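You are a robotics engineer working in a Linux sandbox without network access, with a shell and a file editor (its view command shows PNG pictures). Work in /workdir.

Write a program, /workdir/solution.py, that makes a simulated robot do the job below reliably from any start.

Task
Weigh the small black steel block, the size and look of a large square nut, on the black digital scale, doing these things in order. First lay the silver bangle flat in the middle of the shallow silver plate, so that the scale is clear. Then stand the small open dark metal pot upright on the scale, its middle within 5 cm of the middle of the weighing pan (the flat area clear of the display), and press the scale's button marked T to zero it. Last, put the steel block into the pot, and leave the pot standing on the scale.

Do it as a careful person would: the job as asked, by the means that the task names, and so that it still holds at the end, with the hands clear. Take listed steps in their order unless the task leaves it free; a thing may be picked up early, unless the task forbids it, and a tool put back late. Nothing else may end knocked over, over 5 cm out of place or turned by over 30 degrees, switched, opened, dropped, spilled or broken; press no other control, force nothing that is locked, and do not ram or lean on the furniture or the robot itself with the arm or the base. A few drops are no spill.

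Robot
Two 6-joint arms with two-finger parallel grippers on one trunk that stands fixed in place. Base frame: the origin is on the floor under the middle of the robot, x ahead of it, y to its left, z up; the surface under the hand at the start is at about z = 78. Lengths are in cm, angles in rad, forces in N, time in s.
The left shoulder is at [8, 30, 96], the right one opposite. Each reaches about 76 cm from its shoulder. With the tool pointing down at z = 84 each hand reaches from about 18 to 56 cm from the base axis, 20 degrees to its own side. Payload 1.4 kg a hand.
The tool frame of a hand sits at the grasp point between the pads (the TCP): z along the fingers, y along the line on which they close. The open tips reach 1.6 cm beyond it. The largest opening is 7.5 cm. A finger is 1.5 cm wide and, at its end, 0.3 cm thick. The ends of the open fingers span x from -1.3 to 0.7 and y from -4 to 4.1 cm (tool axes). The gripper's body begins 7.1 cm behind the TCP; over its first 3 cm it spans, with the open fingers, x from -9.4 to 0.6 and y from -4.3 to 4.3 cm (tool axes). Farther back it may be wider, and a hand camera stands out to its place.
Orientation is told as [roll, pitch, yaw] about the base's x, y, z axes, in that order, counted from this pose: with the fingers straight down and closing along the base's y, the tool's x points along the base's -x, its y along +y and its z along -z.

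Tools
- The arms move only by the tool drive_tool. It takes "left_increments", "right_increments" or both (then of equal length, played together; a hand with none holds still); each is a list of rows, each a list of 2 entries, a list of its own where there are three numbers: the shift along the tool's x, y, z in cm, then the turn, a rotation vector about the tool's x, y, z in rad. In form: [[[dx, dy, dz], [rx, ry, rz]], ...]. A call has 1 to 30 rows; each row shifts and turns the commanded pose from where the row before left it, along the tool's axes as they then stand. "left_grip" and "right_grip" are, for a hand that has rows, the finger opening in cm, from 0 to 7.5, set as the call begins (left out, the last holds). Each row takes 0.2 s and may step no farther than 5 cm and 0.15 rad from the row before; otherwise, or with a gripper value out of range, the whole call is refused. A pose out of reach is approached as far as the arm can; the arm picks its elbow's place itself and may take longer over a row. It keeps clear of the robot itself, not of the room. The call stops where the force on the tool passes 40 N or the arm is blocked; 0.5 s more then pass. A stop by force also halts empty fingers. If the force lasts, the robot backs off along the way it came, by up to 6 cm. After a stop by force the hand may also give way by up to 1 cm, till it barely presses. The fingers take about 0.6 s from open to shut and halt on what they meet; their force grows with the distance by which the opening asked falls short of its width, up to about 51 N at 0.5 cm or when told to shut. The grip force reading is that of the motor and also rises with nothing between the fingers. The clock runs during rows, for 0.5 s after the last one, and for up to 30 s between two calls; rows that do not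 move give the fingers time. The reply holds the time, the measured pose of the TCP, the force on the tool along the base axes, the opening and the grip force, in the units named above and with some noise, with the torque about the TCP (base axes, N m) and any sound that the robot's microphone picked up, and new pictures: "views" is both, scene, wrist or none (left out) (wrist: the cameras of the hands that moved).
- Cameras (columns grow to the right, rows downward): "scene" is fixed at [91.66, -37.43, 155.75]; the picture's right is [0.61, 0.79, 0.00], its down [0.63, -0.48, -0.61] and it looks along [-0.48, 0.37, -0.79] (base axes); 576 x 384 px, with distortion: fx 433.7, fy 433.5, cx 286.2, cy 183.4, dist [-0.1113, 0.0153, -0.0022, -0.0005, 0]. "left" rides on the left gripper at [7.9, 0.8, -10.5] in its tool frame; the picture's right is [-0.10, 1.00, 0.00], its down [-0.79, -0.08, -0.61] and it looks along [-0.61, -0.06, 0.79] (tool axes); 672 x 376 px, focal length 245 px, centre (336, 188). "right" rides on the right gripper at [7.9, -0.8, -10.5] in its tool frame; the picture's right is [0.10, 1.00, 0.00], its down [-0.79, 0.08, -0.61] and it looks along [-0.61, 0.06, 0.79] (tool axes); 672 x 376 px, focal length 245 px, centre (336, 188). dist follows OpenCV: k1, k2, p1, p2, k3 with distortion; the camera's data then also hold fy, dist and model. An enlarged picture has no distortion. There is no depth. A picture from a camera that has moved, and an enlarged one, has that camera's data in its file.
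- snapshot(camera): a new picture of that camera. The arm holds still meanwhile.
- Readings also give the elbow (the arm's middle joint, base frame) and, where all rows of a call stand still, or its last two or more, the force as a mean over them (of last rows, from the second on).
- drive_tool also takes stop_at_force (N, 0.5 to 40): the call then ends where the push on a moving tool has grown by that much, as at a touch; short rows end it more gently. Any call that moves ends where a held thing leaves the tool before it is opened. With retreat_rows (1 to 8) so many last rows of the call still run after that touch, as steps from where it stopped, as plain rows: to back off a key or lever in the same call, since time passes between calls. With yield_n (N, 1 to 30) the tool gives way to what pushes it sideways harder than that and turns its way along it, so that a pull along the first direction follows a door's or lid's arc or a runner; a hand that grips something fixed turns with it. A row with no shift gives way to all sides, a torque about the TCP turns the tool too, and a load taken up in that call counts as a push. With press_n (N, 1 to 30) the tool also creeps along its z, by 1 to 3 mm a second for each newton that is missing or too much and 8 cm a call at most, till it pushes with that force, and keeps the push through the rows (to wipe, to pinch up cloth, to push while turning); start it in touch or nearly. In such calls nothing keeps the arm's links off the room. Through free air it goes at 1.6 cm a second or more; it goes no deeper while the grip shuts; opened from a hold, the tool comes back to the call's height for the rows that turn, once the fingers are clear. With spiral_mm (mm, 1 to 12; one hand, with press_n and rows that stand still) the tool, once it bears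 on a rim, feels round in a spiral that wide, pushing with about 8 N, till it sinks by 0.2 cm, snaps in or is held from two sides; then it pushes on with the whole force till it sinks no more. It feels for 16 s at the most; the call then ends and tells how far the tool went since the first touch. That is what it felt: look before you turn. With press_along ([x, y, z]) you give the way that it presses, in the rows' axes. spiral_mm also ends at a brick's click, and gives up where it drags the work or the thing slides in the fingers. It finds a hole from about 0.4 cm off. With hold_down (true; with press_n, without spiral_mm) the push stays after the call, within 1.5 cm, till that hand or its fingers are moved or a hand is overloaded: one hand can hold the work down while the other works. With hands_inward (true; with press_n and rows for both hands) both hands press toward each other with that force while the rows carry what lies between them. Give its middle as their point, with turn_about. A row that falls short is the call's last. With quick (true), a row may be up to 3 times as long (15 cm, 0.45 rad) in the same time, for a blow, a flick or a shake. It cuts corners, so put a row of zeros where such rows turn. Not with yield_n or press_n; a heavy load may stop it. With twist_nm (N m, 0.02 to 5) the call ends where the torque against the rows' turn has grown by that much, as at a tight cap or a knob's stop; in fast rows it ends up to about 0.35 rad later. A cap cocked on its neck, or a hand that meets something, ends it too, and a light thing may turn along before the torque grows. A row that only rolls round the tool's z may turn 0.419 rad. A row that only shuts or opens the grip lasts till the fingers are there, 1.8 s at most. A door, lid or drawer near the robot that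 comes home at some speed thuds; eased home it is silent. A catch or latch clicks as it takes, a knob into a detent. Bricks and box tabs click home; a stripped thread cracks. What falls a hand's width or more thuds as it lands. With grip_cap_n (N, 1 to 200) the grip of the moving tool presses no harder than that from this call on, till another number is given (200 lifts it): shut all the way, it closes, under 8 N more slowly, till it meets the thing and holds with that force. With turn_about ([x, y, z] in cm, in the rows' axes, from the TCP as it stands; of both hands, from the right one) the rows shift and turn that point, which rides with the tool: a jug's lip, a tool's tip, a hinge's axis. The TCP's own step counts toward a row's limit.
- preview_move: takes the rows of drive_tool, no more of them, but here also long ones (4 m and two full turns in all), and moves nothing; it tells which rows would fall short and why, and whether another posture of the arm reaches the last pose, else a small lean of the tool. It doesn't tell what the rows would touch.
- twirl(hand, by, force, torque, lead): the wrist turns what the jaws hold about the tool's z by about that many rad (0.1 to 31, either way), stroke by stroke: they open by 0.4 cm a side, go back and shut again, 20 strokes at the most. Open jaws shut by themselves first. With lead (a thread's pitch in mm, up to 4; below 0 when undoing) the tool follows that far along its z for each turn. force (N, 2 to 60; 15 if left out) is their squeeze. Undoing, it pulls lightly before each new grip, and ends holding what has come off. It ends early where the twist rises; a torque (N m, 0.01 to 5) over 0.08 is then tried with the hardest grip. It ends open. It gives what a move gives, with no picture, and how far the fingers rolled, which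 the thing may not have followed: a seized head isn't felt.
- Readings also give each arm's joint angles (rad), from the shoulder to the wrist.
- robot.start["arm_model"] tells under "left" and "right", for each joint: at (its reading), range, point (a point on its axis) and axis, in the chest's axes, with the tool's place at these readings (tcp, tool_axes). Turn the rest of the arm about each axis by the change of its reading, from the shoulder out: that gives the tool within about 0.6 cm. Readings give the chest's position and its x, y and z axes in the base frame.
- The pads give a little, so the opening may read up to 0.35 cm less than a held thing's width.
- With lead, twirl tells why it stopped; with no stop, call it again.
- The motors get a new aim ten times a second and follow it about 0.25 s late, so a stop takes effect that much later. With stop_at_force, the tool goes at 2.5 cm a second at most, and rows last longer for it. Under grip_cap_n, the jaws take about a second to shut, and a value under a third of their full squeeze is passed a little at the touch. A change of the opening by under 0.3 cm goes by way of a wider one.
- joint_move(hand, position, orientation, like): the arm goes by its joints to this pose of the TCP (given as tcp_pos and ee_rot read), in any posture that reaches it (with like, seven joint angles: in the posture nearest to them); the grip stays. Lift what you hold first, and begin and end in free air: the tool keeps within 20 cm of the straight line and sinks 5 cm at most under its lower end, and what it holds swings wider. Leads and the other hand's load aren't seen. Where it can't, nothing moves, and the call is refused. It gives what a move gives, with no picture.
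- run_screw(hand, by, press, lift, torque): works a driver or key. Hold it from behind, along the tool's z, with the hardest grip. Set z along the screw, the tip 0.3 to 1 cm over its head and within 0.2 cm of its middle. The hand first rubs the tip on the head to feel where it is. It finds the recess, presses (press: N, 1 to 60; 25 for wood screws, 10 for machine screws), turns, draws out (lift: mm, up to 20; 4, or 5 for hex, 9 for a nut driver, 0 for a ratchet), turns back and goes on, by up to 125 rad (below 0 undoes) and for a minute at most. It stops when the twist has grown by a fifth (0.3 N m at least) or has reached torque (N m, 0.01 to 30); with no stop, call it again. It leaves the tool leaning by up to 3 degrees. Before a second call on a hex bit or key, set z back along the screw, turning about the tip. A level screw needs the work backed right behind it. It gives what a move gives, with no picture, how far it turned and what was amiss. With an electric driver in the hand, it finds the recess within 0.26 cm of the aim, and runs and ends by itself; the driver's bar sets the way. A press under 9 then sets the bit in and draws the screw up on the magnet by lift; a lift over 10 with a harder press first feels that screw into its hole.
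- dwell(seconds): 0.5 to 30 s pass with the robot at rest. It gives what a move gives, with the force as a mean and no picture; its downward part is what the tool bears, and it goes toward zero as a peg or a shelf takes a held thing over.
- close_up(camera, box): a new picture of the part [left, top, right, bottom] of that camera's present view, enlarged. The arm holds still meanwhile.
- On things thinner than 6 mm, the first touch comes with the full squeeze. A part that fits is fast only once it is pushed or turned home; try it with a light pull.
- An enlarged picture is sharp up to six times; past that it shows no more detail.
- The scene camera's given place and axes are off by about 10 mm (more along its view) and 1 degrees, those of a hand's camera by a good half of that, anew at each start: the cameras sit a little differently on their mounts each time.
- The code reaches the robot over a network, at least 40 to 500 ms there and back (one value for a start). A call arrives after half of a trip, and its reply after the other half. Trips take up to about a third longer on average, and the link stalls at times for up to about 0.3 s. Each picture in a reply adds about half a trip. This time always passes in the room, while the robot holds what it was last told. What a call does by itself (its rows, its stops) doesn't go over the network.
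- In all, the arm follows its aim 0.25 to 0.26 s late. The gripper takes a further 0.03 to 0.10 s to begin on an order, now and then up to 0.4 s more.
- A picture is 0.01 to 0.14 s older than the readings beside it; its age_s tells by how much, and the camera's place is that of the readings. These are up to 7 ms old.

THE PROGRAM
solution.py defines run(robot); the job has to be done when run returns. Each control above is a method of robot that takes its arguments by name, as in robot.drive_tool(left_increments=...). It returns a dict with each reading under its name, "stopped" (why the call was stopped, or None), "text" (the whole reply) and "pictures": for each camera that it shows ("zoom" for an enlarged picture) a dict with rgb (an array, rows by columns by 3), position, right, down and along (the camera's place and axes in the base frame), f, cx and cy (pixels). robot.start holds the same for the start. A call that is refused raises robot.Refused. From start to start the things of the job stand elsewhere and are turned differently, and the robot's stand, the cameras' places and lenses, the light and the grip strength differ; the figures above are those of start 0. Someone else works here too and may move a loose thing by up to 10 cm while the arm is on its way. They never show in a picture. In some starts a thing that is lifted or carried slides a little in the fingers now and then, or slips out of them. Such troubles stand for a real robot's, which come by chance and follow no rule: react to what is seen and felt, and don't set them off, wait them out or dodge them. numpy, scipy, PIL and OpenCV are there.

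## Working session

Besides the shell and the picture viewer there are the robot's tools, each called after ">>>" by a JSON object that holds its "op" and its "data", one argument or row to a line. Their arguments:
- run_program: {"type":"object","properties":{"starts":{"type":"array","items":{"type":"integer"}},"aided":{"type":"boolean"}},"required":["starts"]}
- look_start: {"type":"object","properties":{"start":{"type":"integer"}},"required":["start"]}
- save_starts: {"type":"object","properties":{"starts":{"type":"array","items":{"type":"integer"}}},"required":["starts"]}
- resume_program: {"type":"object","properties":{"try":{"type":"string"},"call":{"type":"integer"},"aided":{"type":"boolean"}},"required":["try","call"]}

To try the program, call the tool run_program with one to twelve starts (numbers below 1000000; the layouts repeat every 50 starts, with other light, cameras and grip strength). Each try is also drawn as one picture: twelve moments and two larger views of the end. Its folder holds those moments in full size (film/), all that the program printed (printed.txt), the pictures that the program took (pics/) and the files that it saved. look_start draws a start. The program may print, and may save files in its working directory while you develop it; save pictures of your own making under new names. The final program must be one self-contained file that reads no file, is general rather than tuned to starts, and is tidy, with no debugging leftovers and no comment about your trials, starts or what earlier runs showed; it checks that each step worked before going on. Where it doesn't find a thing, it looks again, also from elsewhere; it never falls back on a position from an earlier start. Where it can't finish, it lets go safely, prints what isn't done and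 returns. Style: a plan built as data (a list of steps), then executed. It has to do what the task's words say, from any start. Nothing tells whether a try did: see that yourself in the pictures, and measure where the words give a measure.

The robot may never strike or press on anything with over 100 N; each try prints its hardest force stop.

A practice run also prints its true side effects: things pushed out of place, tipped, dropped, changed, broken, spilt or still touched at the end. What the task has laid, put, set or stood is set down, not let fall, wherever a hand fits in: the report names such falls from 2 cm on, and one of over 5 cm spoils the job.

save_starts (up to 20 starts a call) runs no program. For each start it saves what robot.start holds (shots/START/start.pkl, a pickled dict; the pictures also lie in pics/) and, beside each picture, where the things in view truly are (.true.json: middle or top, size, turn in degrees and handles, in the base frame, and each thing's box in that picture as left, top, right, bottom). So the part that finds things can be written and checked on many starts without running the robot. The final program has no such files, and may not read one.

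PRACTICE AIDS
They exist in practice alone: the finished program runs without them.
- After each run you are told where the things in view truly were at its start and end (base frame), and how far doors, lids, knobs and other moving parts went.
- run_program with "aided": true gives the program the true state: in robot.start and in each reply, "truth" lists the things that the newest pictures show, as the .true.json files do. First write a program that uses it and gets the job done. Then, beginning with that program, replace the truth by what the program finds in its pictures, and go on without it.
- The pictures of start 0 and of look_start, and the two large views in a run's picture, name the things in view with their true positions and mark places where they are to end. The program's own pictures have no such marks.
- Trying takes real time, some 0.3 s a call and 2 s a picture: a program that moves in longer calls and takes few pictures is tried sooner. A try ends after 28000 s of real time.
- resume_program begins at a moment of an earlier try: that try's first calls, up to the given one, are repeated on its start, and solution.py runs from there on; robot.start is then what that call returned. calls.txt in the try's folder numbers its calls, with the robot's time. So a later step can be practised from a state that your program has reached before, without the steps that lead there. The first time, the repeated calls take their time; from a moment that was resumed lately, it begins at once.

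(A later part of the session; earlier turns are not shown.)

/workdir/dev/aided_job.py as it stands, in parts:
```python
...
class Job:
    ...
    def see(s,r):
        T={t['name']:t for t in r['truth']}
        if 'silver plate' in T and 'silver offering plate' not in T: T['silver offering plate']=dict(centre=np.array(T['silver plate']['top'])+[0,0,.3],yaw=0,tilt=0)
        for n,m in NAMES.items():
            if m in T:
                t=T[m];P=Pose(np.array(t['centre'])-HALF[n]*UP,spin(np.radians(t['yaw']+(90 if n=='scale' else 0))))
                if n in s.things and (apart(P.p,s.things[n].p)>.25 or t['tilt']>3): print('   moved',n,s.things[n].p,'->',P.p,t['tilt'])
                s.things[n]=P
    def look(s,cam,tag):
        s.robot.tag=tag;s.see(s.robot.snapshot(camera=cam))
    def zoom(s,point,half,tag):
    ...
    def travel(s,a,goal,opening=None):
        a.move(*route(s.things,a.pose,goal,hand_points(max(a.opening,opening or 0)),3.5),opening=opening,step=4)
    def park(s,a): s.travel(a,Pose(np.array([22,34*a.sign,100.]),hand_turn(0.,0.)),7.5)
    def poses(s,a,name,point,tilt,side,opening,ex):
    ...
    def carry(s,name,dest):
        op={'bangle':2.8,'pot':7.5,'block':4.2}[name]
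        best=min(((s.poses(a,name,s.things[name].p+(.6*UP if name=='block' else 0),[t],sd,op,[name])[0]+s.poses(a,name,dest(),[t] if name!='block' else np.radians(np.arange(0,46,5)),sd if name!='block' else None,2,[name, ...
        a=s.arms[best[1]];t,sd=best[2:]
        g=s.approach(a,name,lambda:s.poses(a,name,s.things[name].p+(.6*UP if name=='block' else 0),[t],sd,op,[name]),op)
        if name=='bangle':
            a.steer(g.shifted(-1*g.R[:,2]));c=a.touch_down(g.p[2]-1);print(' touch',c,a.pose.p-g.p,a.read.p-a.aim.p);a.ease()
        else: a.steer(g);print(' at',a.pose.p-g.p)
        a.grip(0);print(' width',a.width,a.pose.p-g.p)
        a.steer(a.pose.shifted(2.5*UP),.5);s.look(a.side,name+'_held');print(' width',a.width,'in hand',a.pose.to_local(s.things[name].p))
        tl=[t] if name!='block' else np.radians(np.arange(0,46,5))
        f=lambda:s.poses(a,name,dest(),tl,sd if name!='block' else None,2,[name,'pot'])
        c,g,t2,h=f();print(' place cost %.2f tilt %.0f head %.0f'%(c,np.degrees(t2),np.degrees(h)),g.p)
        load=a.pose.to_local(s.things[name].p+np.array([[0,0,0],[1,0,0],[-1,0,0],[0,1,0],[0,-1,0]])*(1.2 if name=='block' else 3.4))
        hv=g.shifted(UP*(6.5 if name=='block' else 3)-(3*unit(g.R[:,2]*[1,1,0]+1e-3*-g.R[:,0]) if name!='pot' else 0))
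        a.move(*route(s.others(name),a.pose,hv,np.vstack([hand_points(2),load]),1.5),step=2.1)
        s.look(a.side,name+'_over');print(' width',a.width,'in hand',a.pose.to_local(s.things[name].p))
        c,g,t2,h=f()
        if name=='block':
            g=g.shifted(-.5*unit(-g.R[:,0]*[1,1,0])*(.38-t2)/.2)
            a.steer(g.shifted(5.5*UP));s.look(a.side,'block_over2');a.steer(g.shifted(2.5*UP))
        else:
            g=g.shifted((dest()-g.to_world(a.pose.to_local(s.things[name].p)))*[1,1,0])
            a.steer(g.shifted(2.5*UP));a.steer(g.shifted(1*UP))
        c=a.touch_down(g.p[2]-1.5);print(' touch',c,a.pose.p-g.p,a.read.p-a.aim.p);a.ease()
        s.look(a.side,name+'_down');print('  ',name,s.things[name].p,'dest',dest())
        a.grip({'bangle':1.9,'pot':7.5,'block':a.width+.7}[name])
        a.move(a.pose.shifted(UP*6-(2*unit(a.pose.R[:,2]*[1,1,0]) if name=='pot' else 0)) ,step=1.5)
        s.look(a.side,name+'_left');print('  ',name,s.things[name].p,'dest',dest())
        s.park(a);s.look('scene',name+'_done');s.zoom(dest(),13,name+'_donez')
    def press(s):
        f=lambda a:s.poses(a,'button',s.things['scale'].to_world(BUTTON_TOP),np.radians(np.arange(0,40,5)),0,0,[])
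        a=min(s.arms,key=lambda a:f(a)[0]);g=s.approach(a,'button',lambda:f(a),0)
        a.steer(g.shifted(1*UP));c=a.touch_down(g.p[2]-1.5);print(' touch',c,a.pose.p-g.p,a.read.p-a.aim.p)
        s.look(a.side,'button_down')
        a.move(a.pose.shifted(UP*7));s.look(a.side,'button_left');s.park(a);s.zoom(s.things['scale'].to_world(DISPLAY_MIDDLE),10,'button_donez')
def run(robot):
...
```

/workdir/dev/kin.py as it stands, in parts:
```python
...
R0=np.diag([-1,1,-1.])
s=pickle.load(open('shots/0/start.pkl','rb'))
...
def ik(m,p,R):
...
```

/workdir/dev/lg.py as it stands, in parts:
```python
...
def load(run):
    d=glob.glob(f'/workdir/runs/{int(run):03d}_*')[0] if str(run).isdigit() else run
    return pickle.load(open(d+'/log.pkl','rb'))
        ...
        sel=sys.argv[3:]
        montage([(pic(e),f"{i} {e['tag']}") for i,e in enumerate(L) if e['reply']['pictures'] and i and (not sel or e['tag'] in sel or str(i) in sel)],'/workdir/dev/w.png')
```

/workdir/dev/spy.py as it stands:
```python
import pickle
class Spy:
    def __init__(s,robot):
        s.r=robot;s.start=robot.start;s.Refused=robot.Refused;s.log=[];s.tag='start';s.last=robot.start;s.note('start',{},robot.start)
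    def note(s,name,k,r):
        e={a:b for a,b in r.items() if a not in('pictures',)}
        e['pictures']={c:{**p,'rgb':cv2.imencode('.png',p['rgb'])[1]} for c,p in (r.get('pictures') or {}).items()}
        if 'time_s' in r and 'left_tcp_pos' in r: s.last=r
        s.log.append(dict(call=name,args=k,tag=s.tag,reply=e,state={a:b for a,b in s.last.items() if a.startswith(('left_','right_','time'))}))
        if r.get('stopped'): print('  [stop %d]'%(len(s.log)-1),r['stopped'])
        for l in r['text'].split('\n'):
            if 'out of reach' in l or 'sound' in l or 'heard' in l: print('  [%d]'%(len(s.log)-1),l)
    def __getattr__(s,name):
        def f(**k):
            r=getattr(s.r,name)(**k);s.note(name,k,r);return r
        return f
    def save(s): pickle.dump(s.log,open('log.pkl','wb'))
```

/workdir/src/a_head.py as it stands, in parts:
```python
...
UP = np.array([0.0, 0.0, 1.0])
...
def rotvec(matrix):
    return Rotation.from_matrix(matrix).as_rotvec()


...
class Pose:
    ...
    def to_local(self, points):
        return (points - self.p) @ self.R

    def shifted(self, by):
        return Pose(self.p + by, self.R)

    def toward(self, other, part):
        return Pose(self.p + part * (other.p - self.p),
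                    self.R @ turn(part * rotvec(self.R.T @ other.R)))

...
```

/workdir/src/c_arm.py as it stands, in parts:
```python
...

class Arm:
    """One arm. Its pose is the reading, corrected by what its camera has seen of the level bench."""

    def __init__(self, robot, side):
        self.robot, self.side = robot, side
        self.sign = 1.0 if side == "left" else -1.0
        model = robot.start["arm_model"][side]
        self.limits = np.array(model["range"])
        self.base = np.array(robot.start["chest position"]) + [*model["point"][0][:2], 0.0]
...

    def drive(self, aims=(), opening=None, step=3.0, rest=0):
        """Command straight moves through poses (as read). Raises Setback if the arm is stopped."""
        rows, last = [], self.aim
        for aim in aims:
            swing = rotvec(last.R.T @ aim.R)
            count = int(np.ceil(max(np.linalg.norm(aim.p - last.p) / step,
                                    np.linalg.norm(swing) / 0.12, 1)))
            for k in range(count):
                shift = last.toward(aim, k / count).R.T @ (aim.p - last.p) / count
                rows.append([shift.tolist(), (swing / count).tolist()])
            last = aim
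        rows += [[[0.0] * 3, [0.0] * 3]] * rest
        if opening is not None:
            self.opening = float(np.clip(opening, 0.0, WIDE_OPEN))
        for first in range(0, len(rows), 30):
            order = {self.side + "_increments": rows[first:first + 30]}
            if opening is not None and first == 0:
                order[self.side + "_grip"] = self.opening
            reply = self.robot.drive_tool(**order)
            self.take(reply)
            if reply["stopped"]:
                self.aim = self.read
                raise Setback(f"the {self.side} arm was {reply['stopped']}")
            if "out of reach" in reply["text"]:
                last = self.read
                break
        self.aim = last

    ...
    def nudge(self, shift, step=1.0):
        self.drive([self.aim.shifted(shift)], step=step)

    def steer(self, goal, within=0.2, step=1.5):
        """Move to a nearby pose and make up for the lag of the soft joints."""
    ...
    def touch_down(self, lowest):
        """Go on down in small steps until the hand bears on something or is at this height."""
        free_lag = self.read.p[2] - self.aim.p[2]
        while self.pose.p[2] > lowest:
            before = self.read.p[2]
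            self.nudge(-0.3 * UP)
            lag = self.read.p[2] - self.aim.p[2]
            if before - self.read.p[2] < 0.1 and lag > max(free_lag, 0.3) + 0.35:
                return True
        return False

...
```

View /workdir/dev/w.png

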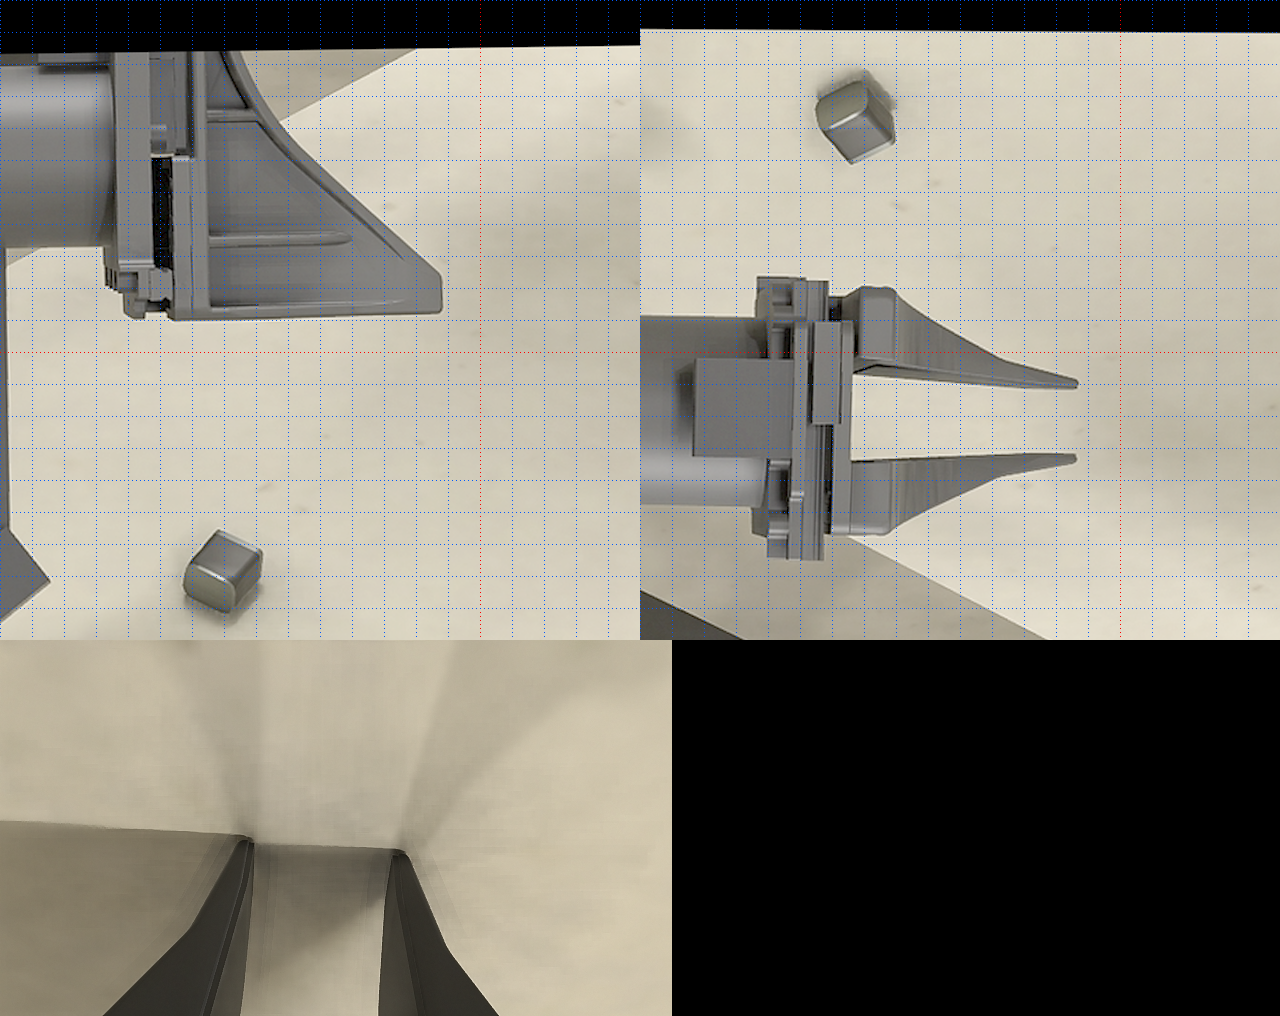

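```bash
cd /workdir; sed -i "s/montage(\[(pic(e),f/montage([(pic(e)['rgb'],f/" dev/lg.py; cat > dev/jl.py <<'E'
import sys;sys.path.insert(0,'dev')
from lg import *
from kin import ik,R0,Ro
L=load(sys.argv[1]);h=sys.argv[2];s=L[0]['reply'];m=s['arm_model'][h]
p=np.array(s[h+'_tcp_pos']);R=Ro.from_euler('xyz',s[h+'_ee_rot']).as_matrix()@R0;ql=None
for i,e in enumerate(L):
    rows=e['args'].get(h+'_increments')
    if not rows: continue
    for a,b in rows: p=p+R@a;R=R@Ro.from_rotvec(b).as_matrix()
    if int(sys.argv[3])<=i<int(sys.argv[4]):
        q,_=ik(m,p,R);qm=np.array(e['reply'][h+'_joint angles'])[[0,1,3,4,5,6]]
        print(i,len(rows),'dq',np.round(1000*(q-(q if ql is None else ql))).astype(int),'lag',np.round(1000*(qm-q)).astype(int),'xyz lag',e['reply'][h+'_tcp_pos']-p,qm[1:4]);ql=q
E
python3 dev/jl.py 4 right 44 75; python3 dev/lg.py pics 4 bangle_high bangle_low bangle_held bangle_over bangle_left bangle_donez pot_low pot_over pot_donez button_low button_left button_donez block_over2 block_down block_donez
```

```text
45 3 dq [0 0 0 0 0 0] lag [ -3  -3 -17  17  -2  -4] xyz lag [ 0.08 -0.19  0.56] [0.96 0.89 0.98]
46 1 dq [  3 -13  30 -17   1   3] lag [ -4   7 -14   9  -1  -7] xyz lag [ 0.12 -0.24  0.09] [0.96 0.92 0.95]
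47 1 dq [  1  -4 -11  15   0   1] lag [-5 11 -6  1 -1 -8] xyz lag [ 0.   -0.29 -0.41] [0.96 0.92 0.96]
48 1 dq [  1   6 -30  25   0   1] lag [-6  8 -2  1 -2 -8] xyz lag [-0.03 -0.28 -0.36] [0.96 0.89 0.98]
50 3 dq [  0  88 -12 -76   0   0] lag [ -4 -10   2  10  -1  -5] xyz lag [-0.16 -0.2   0.36] [1.03 0.88 0.92]
51 1 dq [ -2  13   3 -17   0  -2] lag [ -2 -14   1  10  -1  -4] xyz lag [-0.04 -0.1   0.63] [1.04 0.88 0.9 ]
52 4 dq [0 0 0 0 0 0] lag [-2 -9 -8 10 -3 -4] xyz lag [ 0.13 -0.15  0.68] [1.05 0.87 0.9 ]
53 2 dq [ -1 -25 -50  69  -2   0] lag [-2 18 14  4  1 -1] xyz lag [-0.71 -0.11 -1.38] [1.05 0.85 0.96]
54 2 dq [  -1   72 -221  148    0   -1] lag [-1  8 -9 13  1 -1] xyz lag [-0.2  -0.03 -0.24] [1.11 0.6  1.12]
55 1 dq [ -1 -50 142 -92   0  -1] lag [ 1 27 22  2  2  1] xyz lag [-0.91  0.02 -2.01] [1.08 0.78 1.02]
56 2 dq [  -1   83 -231  148    0   -1] lag [ 0  9 -5 20  2  2] xyz lag [-0.45 -0.03 -0.38] [1.15 0.52 1.18]
58 15 dq [ 493 -360  666 -299    2    0] lag [-3 22 13  3 -4 -3] xyz lag [-0.51 -0.38 -1.36] [0.8  1.2  0.87]
60 1 dq [ -6  23 -74  52  -2  -6] lag [-1  2 22 -7 -2  2] xyz lag [-0.42 -0.19 -0.71] [0.8  1.14 0.91]
61 1 dq [ -3  -5  34 -30  -1  -2] lag [ 2  7 -3  9 -1  5] xyz lag [-0.23  0.05 -0.25] [0.8  1.15 0.89]
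62 1 dq [ -3 -10  35 -26  -1  -2] lag [ 1 15 -9 15 -1  5] xyz lag [-0.28 -0.01 -0.51] [0.8  1.18 0.87]
63 1 dq [  1  13  27 -40   0   1] lag [ 2  2  0 10 -1  5] xyz lag [-0.29 -0.   -0.1 ] [0.8  1.21 0.83]
64 1 dq [  0   4   9 -13   0   0] lag [ 0  1  0  9 -1  3] xyz lag [-0.23 -0.06 -0.07] [0.8  1.22 0.81]
65 1 dq [  0   3   7 -10   0   0] lag [ 0 -4  3 10 -1  3] xyz lag [-0.28 -0.08  0.02] [0.8  1.23 0.81]
66 1 dq [  0   3   7 -10   0   0] lag [ 0  2 -2 13 -1  5] xyz lag [-0.28 -0.02 -0.07] [0.81 1.23 0.8 ]
67 1 dq [  0   3   7 -10   0   0] lag [ 0 -1 -4  8 -1  5] xyz lag [-0.12  0.06  0.18] [0.81 1.24 0.79]
68 1 dq [  0   3   6 -10   0   0] lag [  0  -4 -10  13  -1   5] xyz lag [-0.04  0.07  0.43] [0.81 1.24 0.78]
69 1 dq [  0   3   6 -10   0   0] lag [  2  -7 -14  20  -1   5] xyz lag [-0.02  0.12  0.71] [0.81 1.24 0.78]
70 1 dq [  0  -7 -13  20   0   0] lag [ 0 -3 -3  1 -1  3] xyz lag [0.01 0.08 0.13] [0.81 1.24 0.78]
72 4 dq [0 0 0 0 0 0] lag [ 0 -1 -3  1 -1  5] xyz lag [0.01 0.09 0.13] [0.81 1.24 0.78]
73 5 dq [   0 -135  -14  146   -1    3] lag [-1 21  3 -5 -1  0] xyz lag [-0.07 -0.07 -1.02] [0.7  1.23 0.92]
```

View /workdir/dev/w.png

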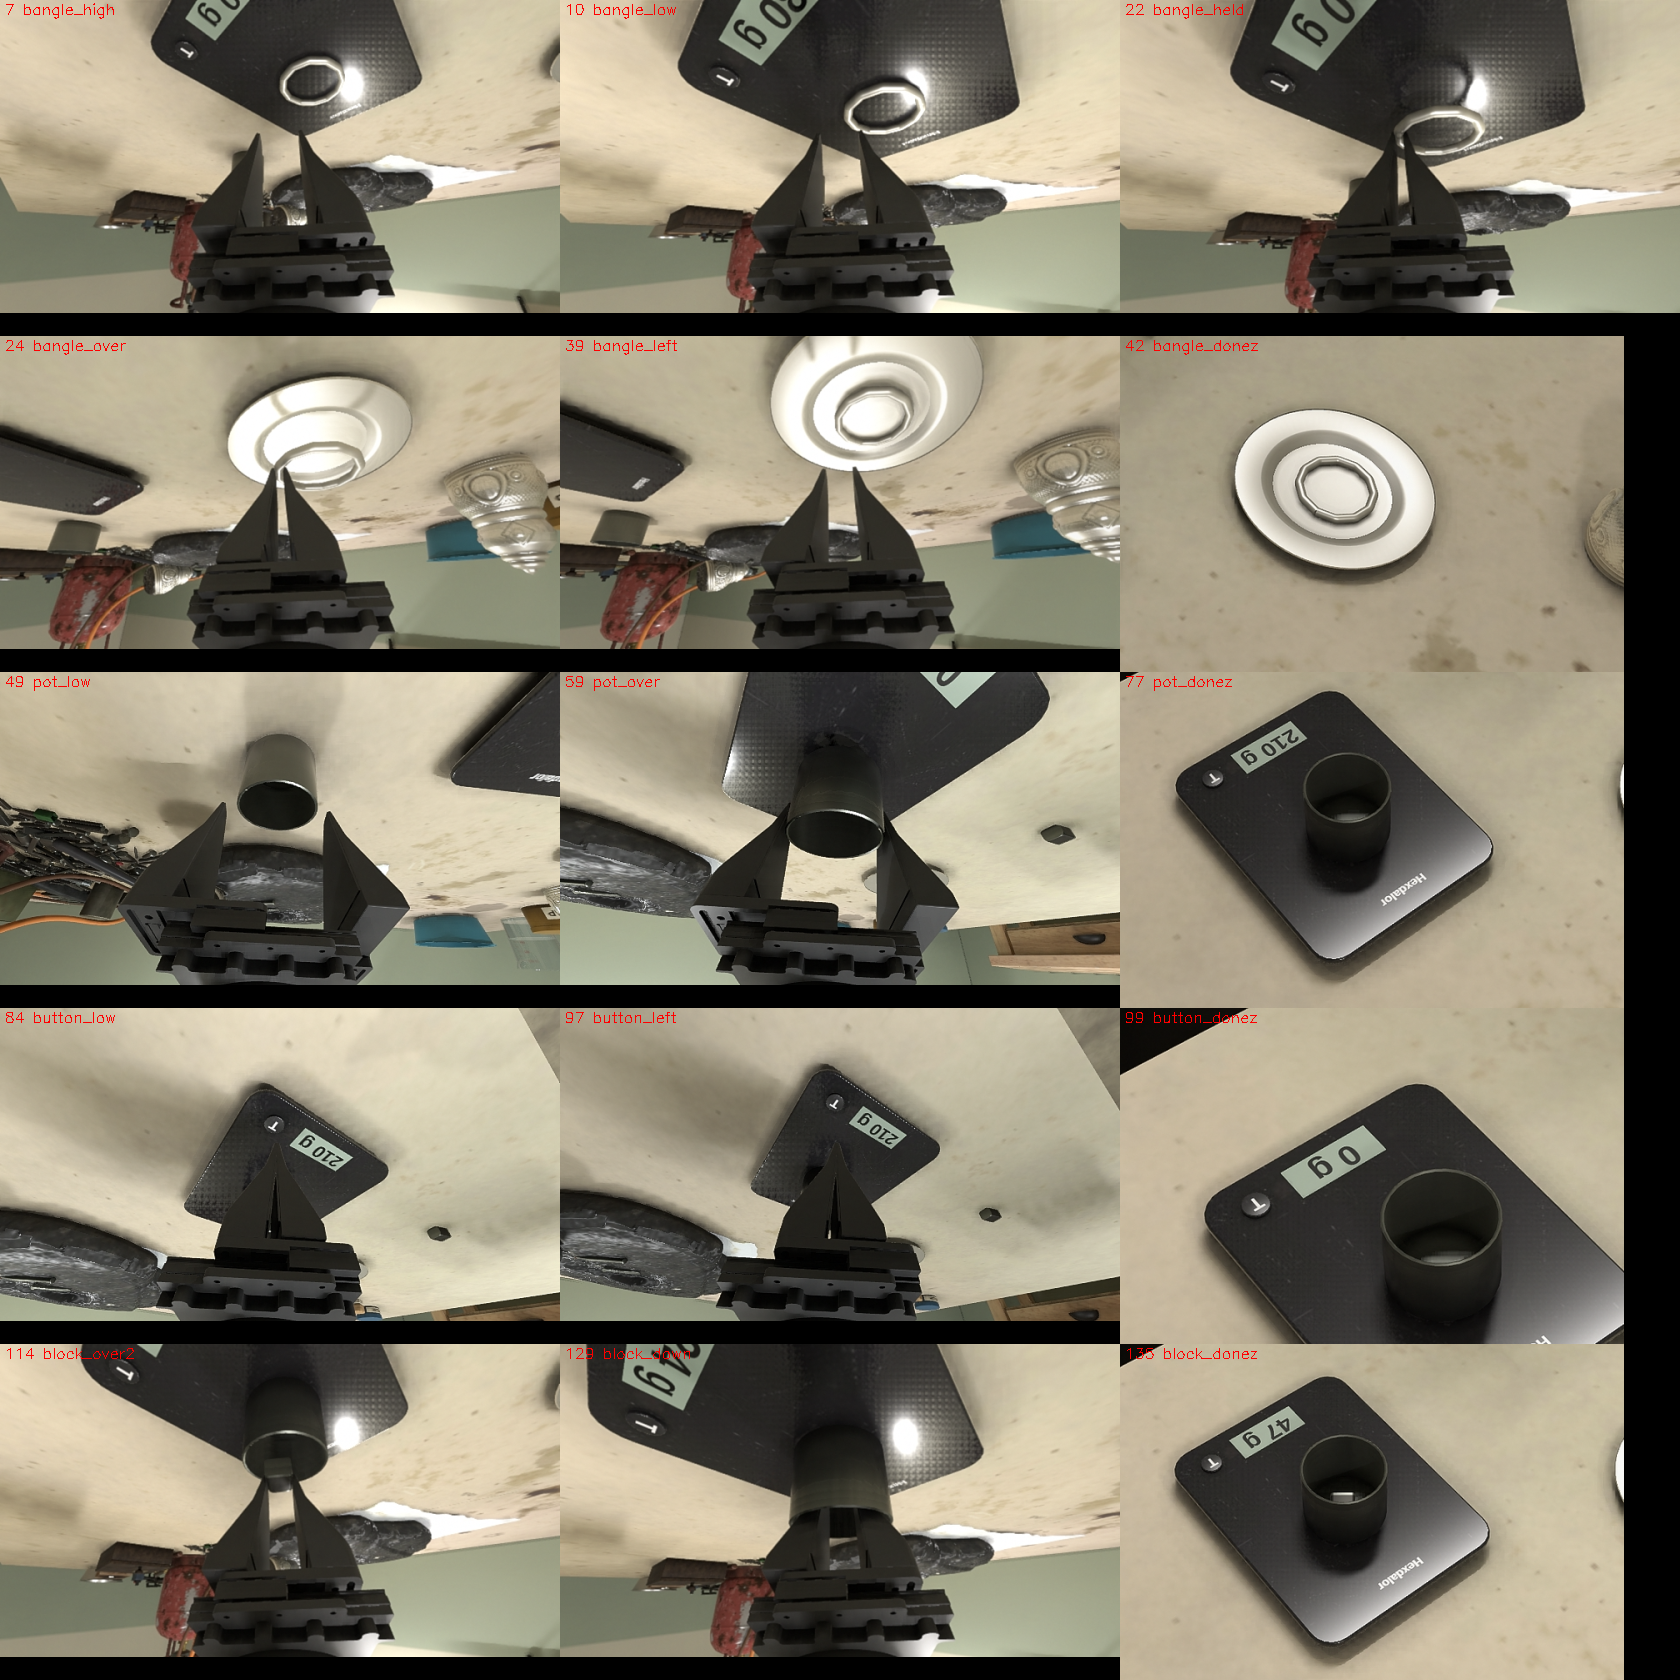

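```bash
cd /workdir
python3 - <<'E'
s=open('src/c_arm.py').read()
a=s.index('    def drive(self');b=s.index('        rows += [[[0.0] * 3')
s=s[:a]+'''    def drive(self, aims=(), opening=None, step=3.0, rest=0):
        """Command a move through poses (as read). Raises Setback if the arm is stopped."""
        rows, last = [], self.aim
        for pose in eased([self.aim, *aims], step):
            rows.append([last.to_local(pose.p).tolist(), rotvec(last.R.T @ pose.R).tolist()])
            last = pose
'''+s[b:]
s=s.replace('''class Arm:''','''def eased(poses, step):
    """Poses along a path, at most a step apart, closer at both ends so that the arm won't swing."""
    legs = [max(np.linalg.norm(b.p - a.p), 25 * np.linalg.norm(rotvec(a.R.T @ b.R)), 1e-6)
            for a, b in zip(poses, poses[1:])]
    ends = np.cumsum([0.0] + legs)
    done = 0.0
    while done < ends[-1]:
        done = min(done + min(step, 0.4 + 0.8 * done, 0.1 + 0.3 * (ends[-1] - done)), ends[-1])
        leg = np.searchsorted(ends, done) - 1
        yield poses[leg].toward(poses[leg + 1], (done - ends[leg]) / legs[leg])


class Arm:''')
s=s.replace('''            if before - self.read.p[2] < 0.1 and lag > max(free_lag, 0.3) + 0.35:
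''','''            stalled = before - self.read.p[2] < 0.1
            if lag > max(free_lag, 0.3) + (0.35 if stalled else 0.8):
''')
open('src/c_arm.py','w').write(s)
s=open('dev/aided_job.py').read()
s=s.replace('opening=opening,step=4','opening=opening,step=3.5').replace("a.steer(a.pose.shifted(2.5*UP),.5);","a.nudge(3.5*UP);")
s=s.replace("        s.look(a.side,'button_down')\n","")
s=s.replace("s.look(a.side,name+'_down');","")
s=s.replace("s.robot.tag=tag;s.see(s.robot.snapshot(camera=cam))","s.robot.tag=tag;s.see(s.robot.snapshot(camera=cam))")
s=s.replace("if n in s.things and (apart","if n in s.things and not s.robot.tag.startswith((n+'_held',n+'_over',n+'_left')) and (apart").replace("print('   moved',n,","print('   MOVED',s.robot.tag,n,")
open('dev/aided_job.py','w').write(s)
E
cat > dev/quiet.py <<'E'
import builtins
_OUT=open('out.txt','w')
def print(*a,**k): builtins.print(*a,file=_OUT,flush=True)
E
cat src/a_head.py dev/quiet.py src/c_arm.py dev/spy.py dev/aided_job.py > solution.py
```

```text
(no output)
```

>>> {"op": "run_program", "data": {
  "starts": [1,2,3,5,9,11],
  "aided": true
}}

```text
start 1: the program ran to its end; ended at 173 s after 106 calls; force stops 0; side effects: none; picture: runs/005_start1/film.png
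truly, at the start (base frame, cm): silver bangle middle [58.7, 0.0, 80.1], turned -90.0 degrees; silver plate top [66.2, 26.5, 78.5], turned -174.0 degrees; punch pot middle [60.9, -27.6, 80.7], turned -164.0 degrees; scale pan top [58.7, 0.0, 79.8], turned -90.0 degrees; scale tare button middle [48.3, -5.5, 79.9], slid to -0.0 (shut 0.0, open 0.2); steel die block middle [45.1, 24.7, 78.8], turned -41.0 degrees; scale middle [56.9, 0.0, 78.9], turned -90.0 degrees; middle left upper drawer middle [42.7, -12.5, 63.7], slid to 0.0 (shut 0.0, open 34.0)
truly, at the end (base frame, cm): silver bangle middle [59.0, 0.8, 80.1], turned -90.0 degrees; silver plate top [66.2, 26.5, 78.5], turned -174.0 degrees; punch pot middle [58.4, 0.8, 83.2], turned -133.0 degrees; scale pan top [58.7, 0.0, 79.8], turned -90.0 degrees; scale tare button middle [48.3, -5.5, 79.9], slid to -0.0 (shut 0.0, open 0.2); steel die block middle [59.2, 0.4, 81.7], turned -30.0 degrees; far left upper drawer middle [42.7, 44.5, 63.7], slid to 0.0 (shut 0.0, open 34.0)
truly, parts that move: scale tare button slides from 0 (shut) to 2 (open) mm: -0 at the start, -0 to 1.3 on the way, -0 at the end; middle left upper drawer slides from 0 (shut) to 340 (open) mm: 0 at the start, 0 to 0 on the way, 0 at the end; far left upper drawer slides from 0 (shut) to 340 (open) mm: 0 at the start, 0 to 0 on the way, 0 at the end; middle left lower drawer slides from 0 (shut) to 340 (open) mm: 0 at the start, 0 to 0 on the way, 0 at the end; far left lower drawer slides from 0 (shut) to 340 (open) mm: 0 at the start, 0 to 0 on the way, 0 at the end

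start 2: the program ran to its end; ended at 197 s after 126 calls; force stops 0; side effects: none; picture: runs/005_start2/film.png
truly, at the start (base frame, cm): silver bangle middle [37.8, -5.0, 80.1], turned -90.0 degrees; silver plate top [45.0, 24.1, 78.5], turned 162.0 degrees; punch pot middle [50.3, -19.2, 80.7], turned -172.0 degrees; scale pan top [37.8, -5.0, 79.8], turned -90.0 degrees; scale tare button middle [27.4, -10.5, 79.9], slid to -0.0 (shut 0.0, open 0.2); steel die block middle [24.2, 11.0, 78.8], turned -86.0 degrees; scale middle [36.0, -5.0, 78.9], turned -90.0 degrees; silver offering plate middle [45.0, 24.1, 78.8], turned 162.0 degrees; middle left upper drawer middle [42.7, -17.5, 63.7], slid to 0.0 (shut 0.0, open 34.0)
truly, at the end (base frame, cm): silver bangle middle [44.9, 24.2, 78.8], turned -55.0 degrees; silver plate top [45.0, 24.1, 78.5], turned 162.0 degrees; punch pot middle [36.2, 0.0, 82.5], turned -114.0 degrees; scale pan top [36.6, -1.0, 79.8], turned -74.0 degrees; scale tare button middle [28.1, -9.1, 79.9], slid to -0.0 (shut 0.0, open 0.2); steel die block middle [35.0, -0.5, 81.0], turned -136.0 degrees; silver offering plate middle [45.0, 24.1, 78.8], turned 162.0 degrees; scale middle [34.8, -1.5, 78.9], turned -74.0 degrees; far left upper drawer middle [42.7, 39.5, 63.7], slid to 0.0 (shut 0.0, open 34.0); middle left upper drawer middle [42.7, -17.5, 63.7], slid to 0.0 (shut 0.0, open 34.0)
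truly, parts that move: scale tare button slides from 0 (shut) to 2 (open) mm: -0 at the start, -0 to 2 on the way, -0 at the end; middle left upper drawer slides from 0 (shut) to 340 (open) mm: 0 at the start, 0 to 0 on the way, 0 at the end; far left upper drawer slides from 0 (shut) to 340 (open) mm: 0 at the start, 0 to 0 on the way, 0 at the end; middle left lower drawer slides from 0 (shut) to 340 (open) mm: 0 at the start, 0 to 0 on the way, 0 at the end; far left lower drawer slides from 0 (shut) to 340 (open) mm: 0 at the start, 0 to 0 on the way, 0 at the end

start 3: the program ran to its end; ended at 194 s after 117 calls; force stops 0; side effects: none; picture: runs/005_start3/film.png
truly, at the start (base frame, cm): silver bangle middle [48.8, -20.1, 80.1], turned -90.0 degrees; silver plate top [66.6, 3.2, 78.5], turned -54.0 degrees; punch pot middle [45.4, -42.3, 80.7], turned 129.0 degrees; scale pan top [48.8, -20.1, 79.8], turned -90.0 degrees; scale tare button middle [38.4, -25.6, 79.9], slid to -0.0 (shut 0.0, open 0.2); steel die block middle [27.7, -10.1, 78.8], turned -158.0 degrees; scale middle [47.0, -20.1, 78.9], turned -90.0 degrees; middle left upper drawer middle [42.7, -17.5, 63.7], slid to 0.0 (shut 0.0, open 34.0)
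truly, at the end (base frame, cm): silver bangle middle [66.9, 3.2, 78.8], turned -92.0 degrees; silver plate top [66.6, 3.2, 78.5], turned -54.0 degrees; punch pot middle [48.4, -19.9, 82.5], turned 160.0 degrees; scale tare button middle [38.4, -25.6, 79.9], slid to -0.0 (shut 0.0, open 0.2); steel die block middle [48.1, -20.0, 81.0], turned -171.0 degrees; scale middle [47.0, -20.1, 78.9], turned -90.0 degrees
truly, parts that move: scale tare button slides from 0 (shut) to 2 (open) mm: -0 at the start, -0 to 2 on the way, -0 at the end; middle left upper drawer slides from 0 (shut) to 340 (open) mm: 0 at the start, 0 to 0 on the way, 0 at the end; far left upper drawer slides from 0 (shut) to 340 (open) mm: 0 at the start, 0 to 0 on the way, 0 at the end; middle left lower drawer slides from 0 (shut) to 340 (open) mm: 0 at the start, 0 to 0 on the way, 0 at the end

start 5: the program ran to its end; ended at 186 s after 113 calls; force stops 0; side effects: none; picture: runs/005_start5/film.png
truly, at the start (base frame, cm): silver bangle middle [31.5, 0.0, 80.1], turned -90.0 degrees; silver plate top [42.0, 32.6, 78.5], turned -13.0 degrees; punch pot middle [42.5, -18.1, 80.7], turned 141.0 degrees; scale pan top [31.5, 0.0, 79.8], turned -90.0 degrees; scale tare button middle [21.1, -5.5, 79.9], slid to -0.0 (shut 0.0, open 0.2); steel die block middle [20.8, 17.6, 78.8], turned -97.0 degrees; scale middle [29.7, 0.0, 78.9], turned -90.0 degrees; silver offering plate middle [42.0, 32.6, 78.8], turned -13.0 degrees; middle left upper drawer middle [37.7, -12.5, 63.7], slid to 0.0 (shut 0.0, open 34.0)
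truly, at the end (base frame, cm): silver bangle middle [42.0, 32.7, 78.8], turned -30.0 degrees; silver plate top [42.0, 32.7, 78.5], turned -13.0 degrees; punch pot middle [35.7, 1.7, 82.5], turned 173.0 degrees; scale pan top [31.5, 0.0, 79.8], turned -90.0 degrees; scale tare button middle [21.1, -5.5, 79.9], slid to -0.0 (shut 0.0, open 0.2); steel die block middle [20.8, 17.6, 78.8], turned -97.0 degrees; silver offering plate middle [42.0, 32.7, 78.8], turned -13.0 degrees; scale middle [29.7, 0.0, 78.9], turned -90.0 degrees; middle left upper drawer middle [37.7, -12.5, 63.7], slid to 0.0 (shut 0.0, open 34.0)
truly, parts that move: scale tare button slides from 0 (shut) to 2 (open) mm: -0 at the start, -0 to -0 on the way, -0 at the end; middle left upper drawer slides from 0 (shut) to 340 (open) mm: 0 at the start, 0 to 0 on the way, 0 at the end; far left upper drawer slides from 0 (shut) to 340 (open) mm: 0 at the start, 0 to 0 on the way, 0 at the end; middle left lower drawer slides from 0 (shut) to 340 (open) mm: 0 at the start, 0 to 0 on the way, 0 at the end; far left lower drawer slides from 0 (shut) to 340 (open) mm: 0 at the start, 0 to 0 on the way, 0 at the end

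start 9: the program ran to its end; ended at 218 s after 127 calls; force stops 0; side effects: none; picture: runs/005_start9/film.png
truly, at the start (base frame, cm): silver bangle middle [55.2, -10.0, 80.1], turned -90.0 degrees; silver plate top [54.6, 21.9, 78.5], turned -173.0 degrees; punch pot middle [53.7, -28.1, 80.7], turned 87.0 degrees; scale pan top [55.2, -10.0, 79.8], turned -90.0 degrees; scale tare button middle [44.8, -15.5, 79.9], slid to -0.0 (shut 0.0, open 0.2); steel die block middle [44.2, 9.4, 78.8], turned 85.0 degrees; silver offering plate middle [54.6, 21.9, 78.8], turned -173.0 degrees; scale middle [53.4, -10.0, 78.9], turned -90.0 degrees
truly, at the end (base frame, cm): silver bangle middle [55.0, 22.0, 78.8], turned -86.0 degrees; silver plate top [54.6, 21.9, 78.5], turned -173.0 degrees; punch pot middle [55.5, -10.0, 82.5], turned 101.0 degrees; scale pan top [55.2, -10.0, 79.8], turned -90.0 degrees; scale tare button middle [44.8, -15.5, 79.9], slid to -0.0 (shut 0.0, open 0.2); steel die block middle [56.3, -9.8, 81.0], turned 24.0 degrees; silver offering plate middle [54.6, 21.9, 78.8], turned -173.0 degrees; scale middle [53.4, -10.0, 78.9], turned -90.0 degrees
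truly, parts that move: scale tare button slides from 0 (shut) to 2 (open) mm: -0 at the start, -0 to 2 on the way, -0 at the end; middle left upper drawer slides from 0 (shut) to 340 (open) mm: 0 at the start, 0 to 0 on the way, 0 at the end; middle left lower drawer slides from 0 (shut) to 340 (open) mm: 0 at the start, 0 to 0 on the way, 0 at the end; far left upper drawer slides from 0 (shut) to 340 (open) mm: 0 at the start, 0 to 0 on the way, 0 at the end; far left lower drawer slides from 0 (shut) to 340 (open) mm: 0 at the start, 0 to 0 on the way, 0 at the end

start 11: the program ran to its end; ended at 165 s after 110 calls; force stops 0; side effects: none; picture: runs/005_start11/film.png
truly, at the start (base frame, cm): silver bangle middle [54.8, 0.0, 80.1], turned -90.0 degrees; silver plate top [61.1, 19.3, 78.5], turned -101.0 degrees; punch pot middle [68.5, -15.6, 80.7], turned 80.0 degrees; scale pan top [54.8, 0.0, 79.8], turned -90.0 degrees; scale tare button middle [44.4, -5.5, 79.9], slid to -0.0 (shut 0.0, open 0.2); steel die block middle [44.5, 27.1, 78.8], turned 138.0 degrees; scale middle [53.0, 0.0, 78.9], turned -90.0 degrees; silver offering plate middle [61.1, 19.3, 78.8], turned -101.0 degrees; middle left upper drawer middle [42.7, -12.5, 63.7], slid to 0.0 (shut 0.0, open 34.0)
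truly, at the end (base frame, cm): silver bangle middle [61.2, 19.5, 78.8], turned -34.0 degrees; silver plate top [61.1, 19.3, 78.5], turned -101.0 degrees; punch pot middle [54.3, 2.7, 82.5], turned 105.0 degrees; scale pan top [54.4, 1.9, 79.8], turned -82.0 degrees; scale tare button middle [44.8, -5.0, 79.9], slid to -0.0 (shut 0.0, open 0.2); steel die block middle [54.9, 2.7, 81.0], turned 144.0 degrees; far left upper drawer middle [42.7, 44.5, 63.7], slid to 0.0 (shut 0.0, open 34.0)
truly, parts that move: scale tare button slides from 0 (shut) to 2 (open) mm: -0 at the start, -0 to 0.1 on the way, -0 at the end; middle left upper drawer slides from 0 (shut) to 340 (open) mm: 0 at the start, 0 to 0 on the way, 0 at the end; far left upper drawer slides from 0 (shut) to 340 (open) mm: 0 at the start, 0 to 0 on the way, 0 at the end; middle left lower drawer slides from 0 (shut) to 340 (open) mm: 0 at the start, 0 to 0 on the way, 0 at the end; far left lower drawer slides from 0 (shut) to 340 (open) mm: 0 at the start, 0 to 0 on the way, 0 at the end
```

```bash
cd /workdir; for d in runs/00[5-9]* runs/010*; do echo $d; grep -v "in hand\|dest" $d/out.txt | cut -c1-130; done
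```

```text
runs/005_start1
bangle left cost 0.73 tilt 33 head -7 [56.48 -2.12 81.35]
 touch True [-0.03  0.18  0.98] [0.37 0.1  1.19]
 width 0.01 [ 0.29 -0.22  2.19]
 place cost 0.89 tilt 33 head 0 [65.53 23.5  80.17]
  [19] left hand out of reach, approached as far as the arm can: row 14 (row 14: the arm is stretched; short by 1.4 cm and 0.0 rad
  [20] left hand out of reach, approached as far as the arm can: row 2 (row 2: the arm is stretched; short by 0.8 cm and 0.0 rad)
  [21] left hand out of reach, approached as far as the arm can: row 2 (row 2: the arm is stretched; short by 0.6 cm and 0.0 rad)
  [22] left hand out of reach, approached as far as the arm can: row 2 (row 2: the arm is stretched; short by 0.9 cm and 0.0 rad)
  [23] left hand out of reach, approached as far as the arm can: row 2 (row 2: the arm is stretched; short by 0.8 cm and 0.0 rad)
  [24] left hand out of reach, approached as far as the arm can: row 2 (row 2: the arm is stretched; short by 0.8 cm and 0.0 rad)
  [25] left hand out of reach, approached as far as the arm can: row 2 (row 2: the arm is stretched; short by 0.8 cm and 0.0 rad)
  [26] left hand out of reach, approached as far as the arm can: row 2 (row 2: the arm is stretched; short by 0.9 cm and 0.0 rad)
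 touch True [-3.03 -6.55  0.28] [0.9  0.21 1.55]
  [30] left hand out of reach, approached as far as the arm can: row 4 (row 4: the arm is stretched; short by 1.6 cm and 0.017 rad
pot right cost 0.30 tilt 33 head 0 [ 60.68 -27.61  81.89]
 at [0.17 0.08 0.1 ]
 width 6.55 [0.21 0.08 0.12]
 place cost 0.54 tilt 33 head 0 [58.51 -0.11 83.74]
 touch True [-0.08  0.01  0.9 ] [0.63 0.2  0.82]
button right cost 0.02 tilt 10 head 0 [48.06 -5.64 81.68]
  [73] heard: click
 touch True [ 0.1   0.12 -0.11] [0.23 0.26 1.3 ]
block left cost 0.07 tilt 18 head -33 [44.8  24.96 80.31]
 at [ 0.   -0.08 -0.17]
 width 1.81 [-0.01 -0.07 -0.18]
 place cost 0.39 tilt 35 head 0 [58.05  0.37 83.4 ]
 touch True [-0.02 -0.02  2.06] [ 0.23 -0.09  1.01]
   MOVED block_left pot [58.7   0.   80.45] -> [58.4   0.8  80.45] 0
runs/005_start11
bangle left cost 0.36 tilt 24 head -22 [52.21 -1.58 81.39]
 touch True [-0.13  0.29  0.87] [ 0.36 -0.16  1.46]
 width 0.55 [-0.32  0.4   1.17]
 place cost 0.45 tilt 24 head 0 [60.29 16.37 80.21]
 touch True [0.16 0.04 0.91] [ 0.35 -0.14  1.31]
pot right cost 0.79 tilt 42 head 0 [ 68.24 -15.66  81.85]
 at [-0.08  0.01 -0.3 ]
 width 6.59 [-0.14 -0.02 -0.28]
 place cost 0.75 tilt 42 head 0 [54.57 -0.14 83.7 ]
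   MOVED pot_over scale [53.  0. 78.] -> [52.6  1.6 78. ] 0
 touch True [ 0.43  0.29 -0.08] [-0.14 -0.22  0.83]
button right cost 0.00 tilt 5 head 0 [44.73 -5.12 81.69]
 touch True [-0.1  -0.    0.06] [0.1  0.15 1.05]
block left cost 0.09 tilt 18 head -38 [44.2  27.37 80.31]
 at [-0.06  0.01  0.1 ]
 width 1.87 [0.11 0.   0.08]
 place cost 0.07 tilt 25 head 0 [54.12  2.47 82.75]
 touch True [ 0.42 -0.4   1.17] [ 0.38 -0.33  0.99]
   MOVED block_left pot [54.6   2.2  79.75] -> [54.3   2.7  79.75] 0
runs/005_start2
bangle left cost 0.00 tilt 9 head 0 [35.69 -7.18 81.35]
 touch True [-0.06 -0.01  0.4 ] [ 0.27 -0.08  1.07]
 width 0.56 [-0.09 -0.01  0.44]
 place cost 0.16 tilt 9 head 0 [44.74 21.08 80.17]
 touch True [-0.05  0.09 -0.06] [ 0.2  -0.07  0.88]
pot right cost 0.00 tilt 18 head 0 [ 50.18 -19.23  81.93]
 at [-0.03 -0.03 -0.18]
 width 6.45 [ 0.01 -0.08 -0.21]
 place cost 0.00 tilt 18 head 0 [37.7  -5.08 83.78]
  [stop 51] stopped in row 15 (right hand): the held thing left the tool; the commanded pose is now the measured one
SETBACK the right arm was stopped in row 15 (right hand): the held thing left the tool; the commanded pose is now the measured one
   MOVED slip scale [36. -5. 78.] -> [34.8 -1.5 78. ] 0
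   MOVED slip pot [ 49.2  -19.1   79.35] -> [ 45.3  -16.2   77.95] 0
pot right cost 0.00 tilt 18 head 0 [ 45.18 -16.24  81.93]
 at [-0.   -0.02  0.31]
 width 6.45 [ 0.11 -0.08  0.32]
 place cost 0.00 tilt 18 head 0 [36.44 -1.09 83.78]
 touch True [0.33 0.2  0.31] [-0.2  -0.08  0.75]
button left cost 0.00 tilt 5 head 0 [27.98 -9.04 81.69]
  [92] heard: click
 touch True [-0.04 -0.17  0.14] [ 0.07 -0.15  0.99]
block right cost 0.05 tilt 18 head 28 [24.23 10.6  80.31]
 at [ 0.03 -0.01  0.  ]
 width 1.81 [0.06 0.05 0.  ]
 place cost 0.01 tilt 15 head 0 [36.56 -0.93 82.75]
 touch True [ 0.19 -0.04  1.25] [0.08 0.15 0.91]
   MOVED block_left pot [36.8  -0.7  79.75] -> [36.2   0.   79.75] 0
runs/005_start3
bangle left cost 1.62 tilt 45 head 7 [ 50.22 -17.3   81.24]
 touch True [-0.54  0.4   0.58] [-0.01 -0.2   1.23]
 width 0.57 [-0.53  0.41  0.67]
 place cost 1.82 tilt 45 head 7 [66.67  6.34 80.06]
 touch True [0.19 0.07 0.21] [ 0.08 -0.15  1.14]
pot right cost 0.00 tilt 18 head 0 [ 45.28 -42.26  81.93]
 at [-0.08  0.03 -0.38]
 width 6.48 [-0.07  0.03 -0.42]
 place cost 0.00 tilt 18 head 0 [ 48.68 -20.13  83.78]
 touch True [ 0.    0.07 -0.52] [-0.19  0.03  0.91]
button right cost 0.00 tilt 5 head 0 [ 38.26 -25.62  81.69]
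  [79] heard: click
 touch True [ 0.16  0.06 -0.33] [0.24 0.01 1.22]
block right cost 0.03 tilt 18 head -20 [ 27.33 -10.25  80.31]
 at [0.18 0.05 0.18]
 width 1.81 [0.19 0.05 0.19]
 place cost 0.01 tilt 15 head 0 [ 48.47 -20.08  82.75]
 touch True [0.37 0.02 0.25] [0.43 0.04 1.14]
   MOVED block_left pot [ 48.8  -20.    79.75] -> [ 48.4  -19.9   79.75] 0
runs/005_start5
bangle left cost 0.00 tilt 9 head 0 [29.32 -2.11 81.35]
 touch True [-0.06  0.    0.48] [ 0.13 -0.11  0.93]
 width 0.77 [-0.12 -0.07  0.56]
 place cost 0.16 tilt 9 head 0 [42.41 29.59 80.17]
 touch True [-0.02  0.02 -0.  ] [0.15 0.07 0.95]
pot right cost 0.00 tilt 18 head 0 [ 42.38 -18.14  81.93]
 at [0.08 0.01 0.24]
 width 6.55 [0.09 0.06 0.24]
 place cost 0.00 tilt 18 head 0 [31.42 -0.09 83.78]
 touch True [-0.03  0.04  0.63] [-0.19 -0.15  0.87]
button left cost 0.00 tilt 5 head 0 [21.05 -5.37 81.69]
 touch True [-0.04  0.    0.17] [ 0.05 -0.18  0.88]
block right cost 0.01 tilt 18 head 10 [20.75 17.2  80.31]
  [81] right hand out of reach, approached as far as the arm can: row 2 (row 2: the arm would meet the robot's body; short by 0.6 
  [82] right hand out of reach, approached as far as the arm can: row 1 (row 1: the arm would meet the robot's body; short by 0.4 
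  [83] right hand out of reach, approached as far as the arm can: row 1 (row 1: the arm would meet the robot's body; short by 0.4 
  [84] right hand out of reach, approached as far as the arm can: row 1 (row 1: the arm would meet the robot's body; short by 0.4 
 at [-0.12 -0.55  2.75]
 width 0.0 [-0.12 -0.52  2.67]
 place cost 0.01 tilt 15 head 0 [31.28 -0.26 82.75]
   MOVED block_over pot [31.5   0.   79.75] -> [36.6   1.8  79.75] 0
 touch True [ 0.08  0.06 -0.52] [0.   0.35 0.73]
   MOVED block_left pot [36.6   1.8  79.75] -> [36.6   1.5  79.75] 0
   MOVED block_done pot [36.6   1.5  79.75] -> [35.7   1.7  79.75] 0
runs/005_start9
bangle left cost 1.30 tilt 36 head 15 [55.91 -7.   81.33]
 touch True [-0.14  0.05  0.63] [ 0.19 -0.28  1.17]
 width 0.53 [-0.37  0.11  0.78]
 place cost 1.08 tilt 36 head 0 [54.53 24.98 80.15]
 touch True [ 0.33 -0.03  0.34] [ 0.34 -0.01  1.05]
pot right cost 0.02 tilt 21 head 0 [ 53.56 -28.11  81.92]
 at [-0.05  0.02 -0.11]
 width 6.49 [ 0.11  0.05 -0.07]
 place cost 0.02 tilt 21 head 0 [ 55.07 -10.05  83.77]
  [stop 43] stopped in row 11 (right hand): the held thing left the tool; the commanded pose is now the measured one
SETBACK the right arm was stopped in row 11 (right hand): the held thing left the tool; the commanded pose is now the measured one
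   MOVED slip pot [ 53.   -28.2   79.35] -> [ 53.   -23.6   77.95] 0
   MOVED pot_high pot [ 53.   -23.6   77.95] -> [ 48.5  -28.6   77.95] 0
pot right cost 0.02 tilt 21 head 0 [ 48.36 -28.6   81.92]
 at [-0.15 -0.07 -0.16]
 width 6.47 [-0.07 -0.06 -0.19]
 place cost 0.02 tilt 21 head 0 [ 55.07 -10.05  83.77]
 touch True [ 0.27  0.23 -0.02] [ 0.03 -0.37  0.93]
button right cost 0.00 tilt 5 head 0 [ 44.67 -15.55  81.69]
  [88] heard: click
 touch True [ 0.02  0.05 -0.27] [ 0.28 -0.01  1.43]
block right cost 0.15 tilt 24 head 39 [44.15  8.87 80.31]
 at [-0.04 -0.13 -0.05]
 width 1.84 [0.16 0.27 0.05]
 place cost 0.01 tilt 20 head 0 [54.99 -9.97 82.76]
 touch True [0.3  0.13 0.56] [0.2  0.09 1.51]
runs/010*grep: runs/010*/out.txt: No such file or directory
```

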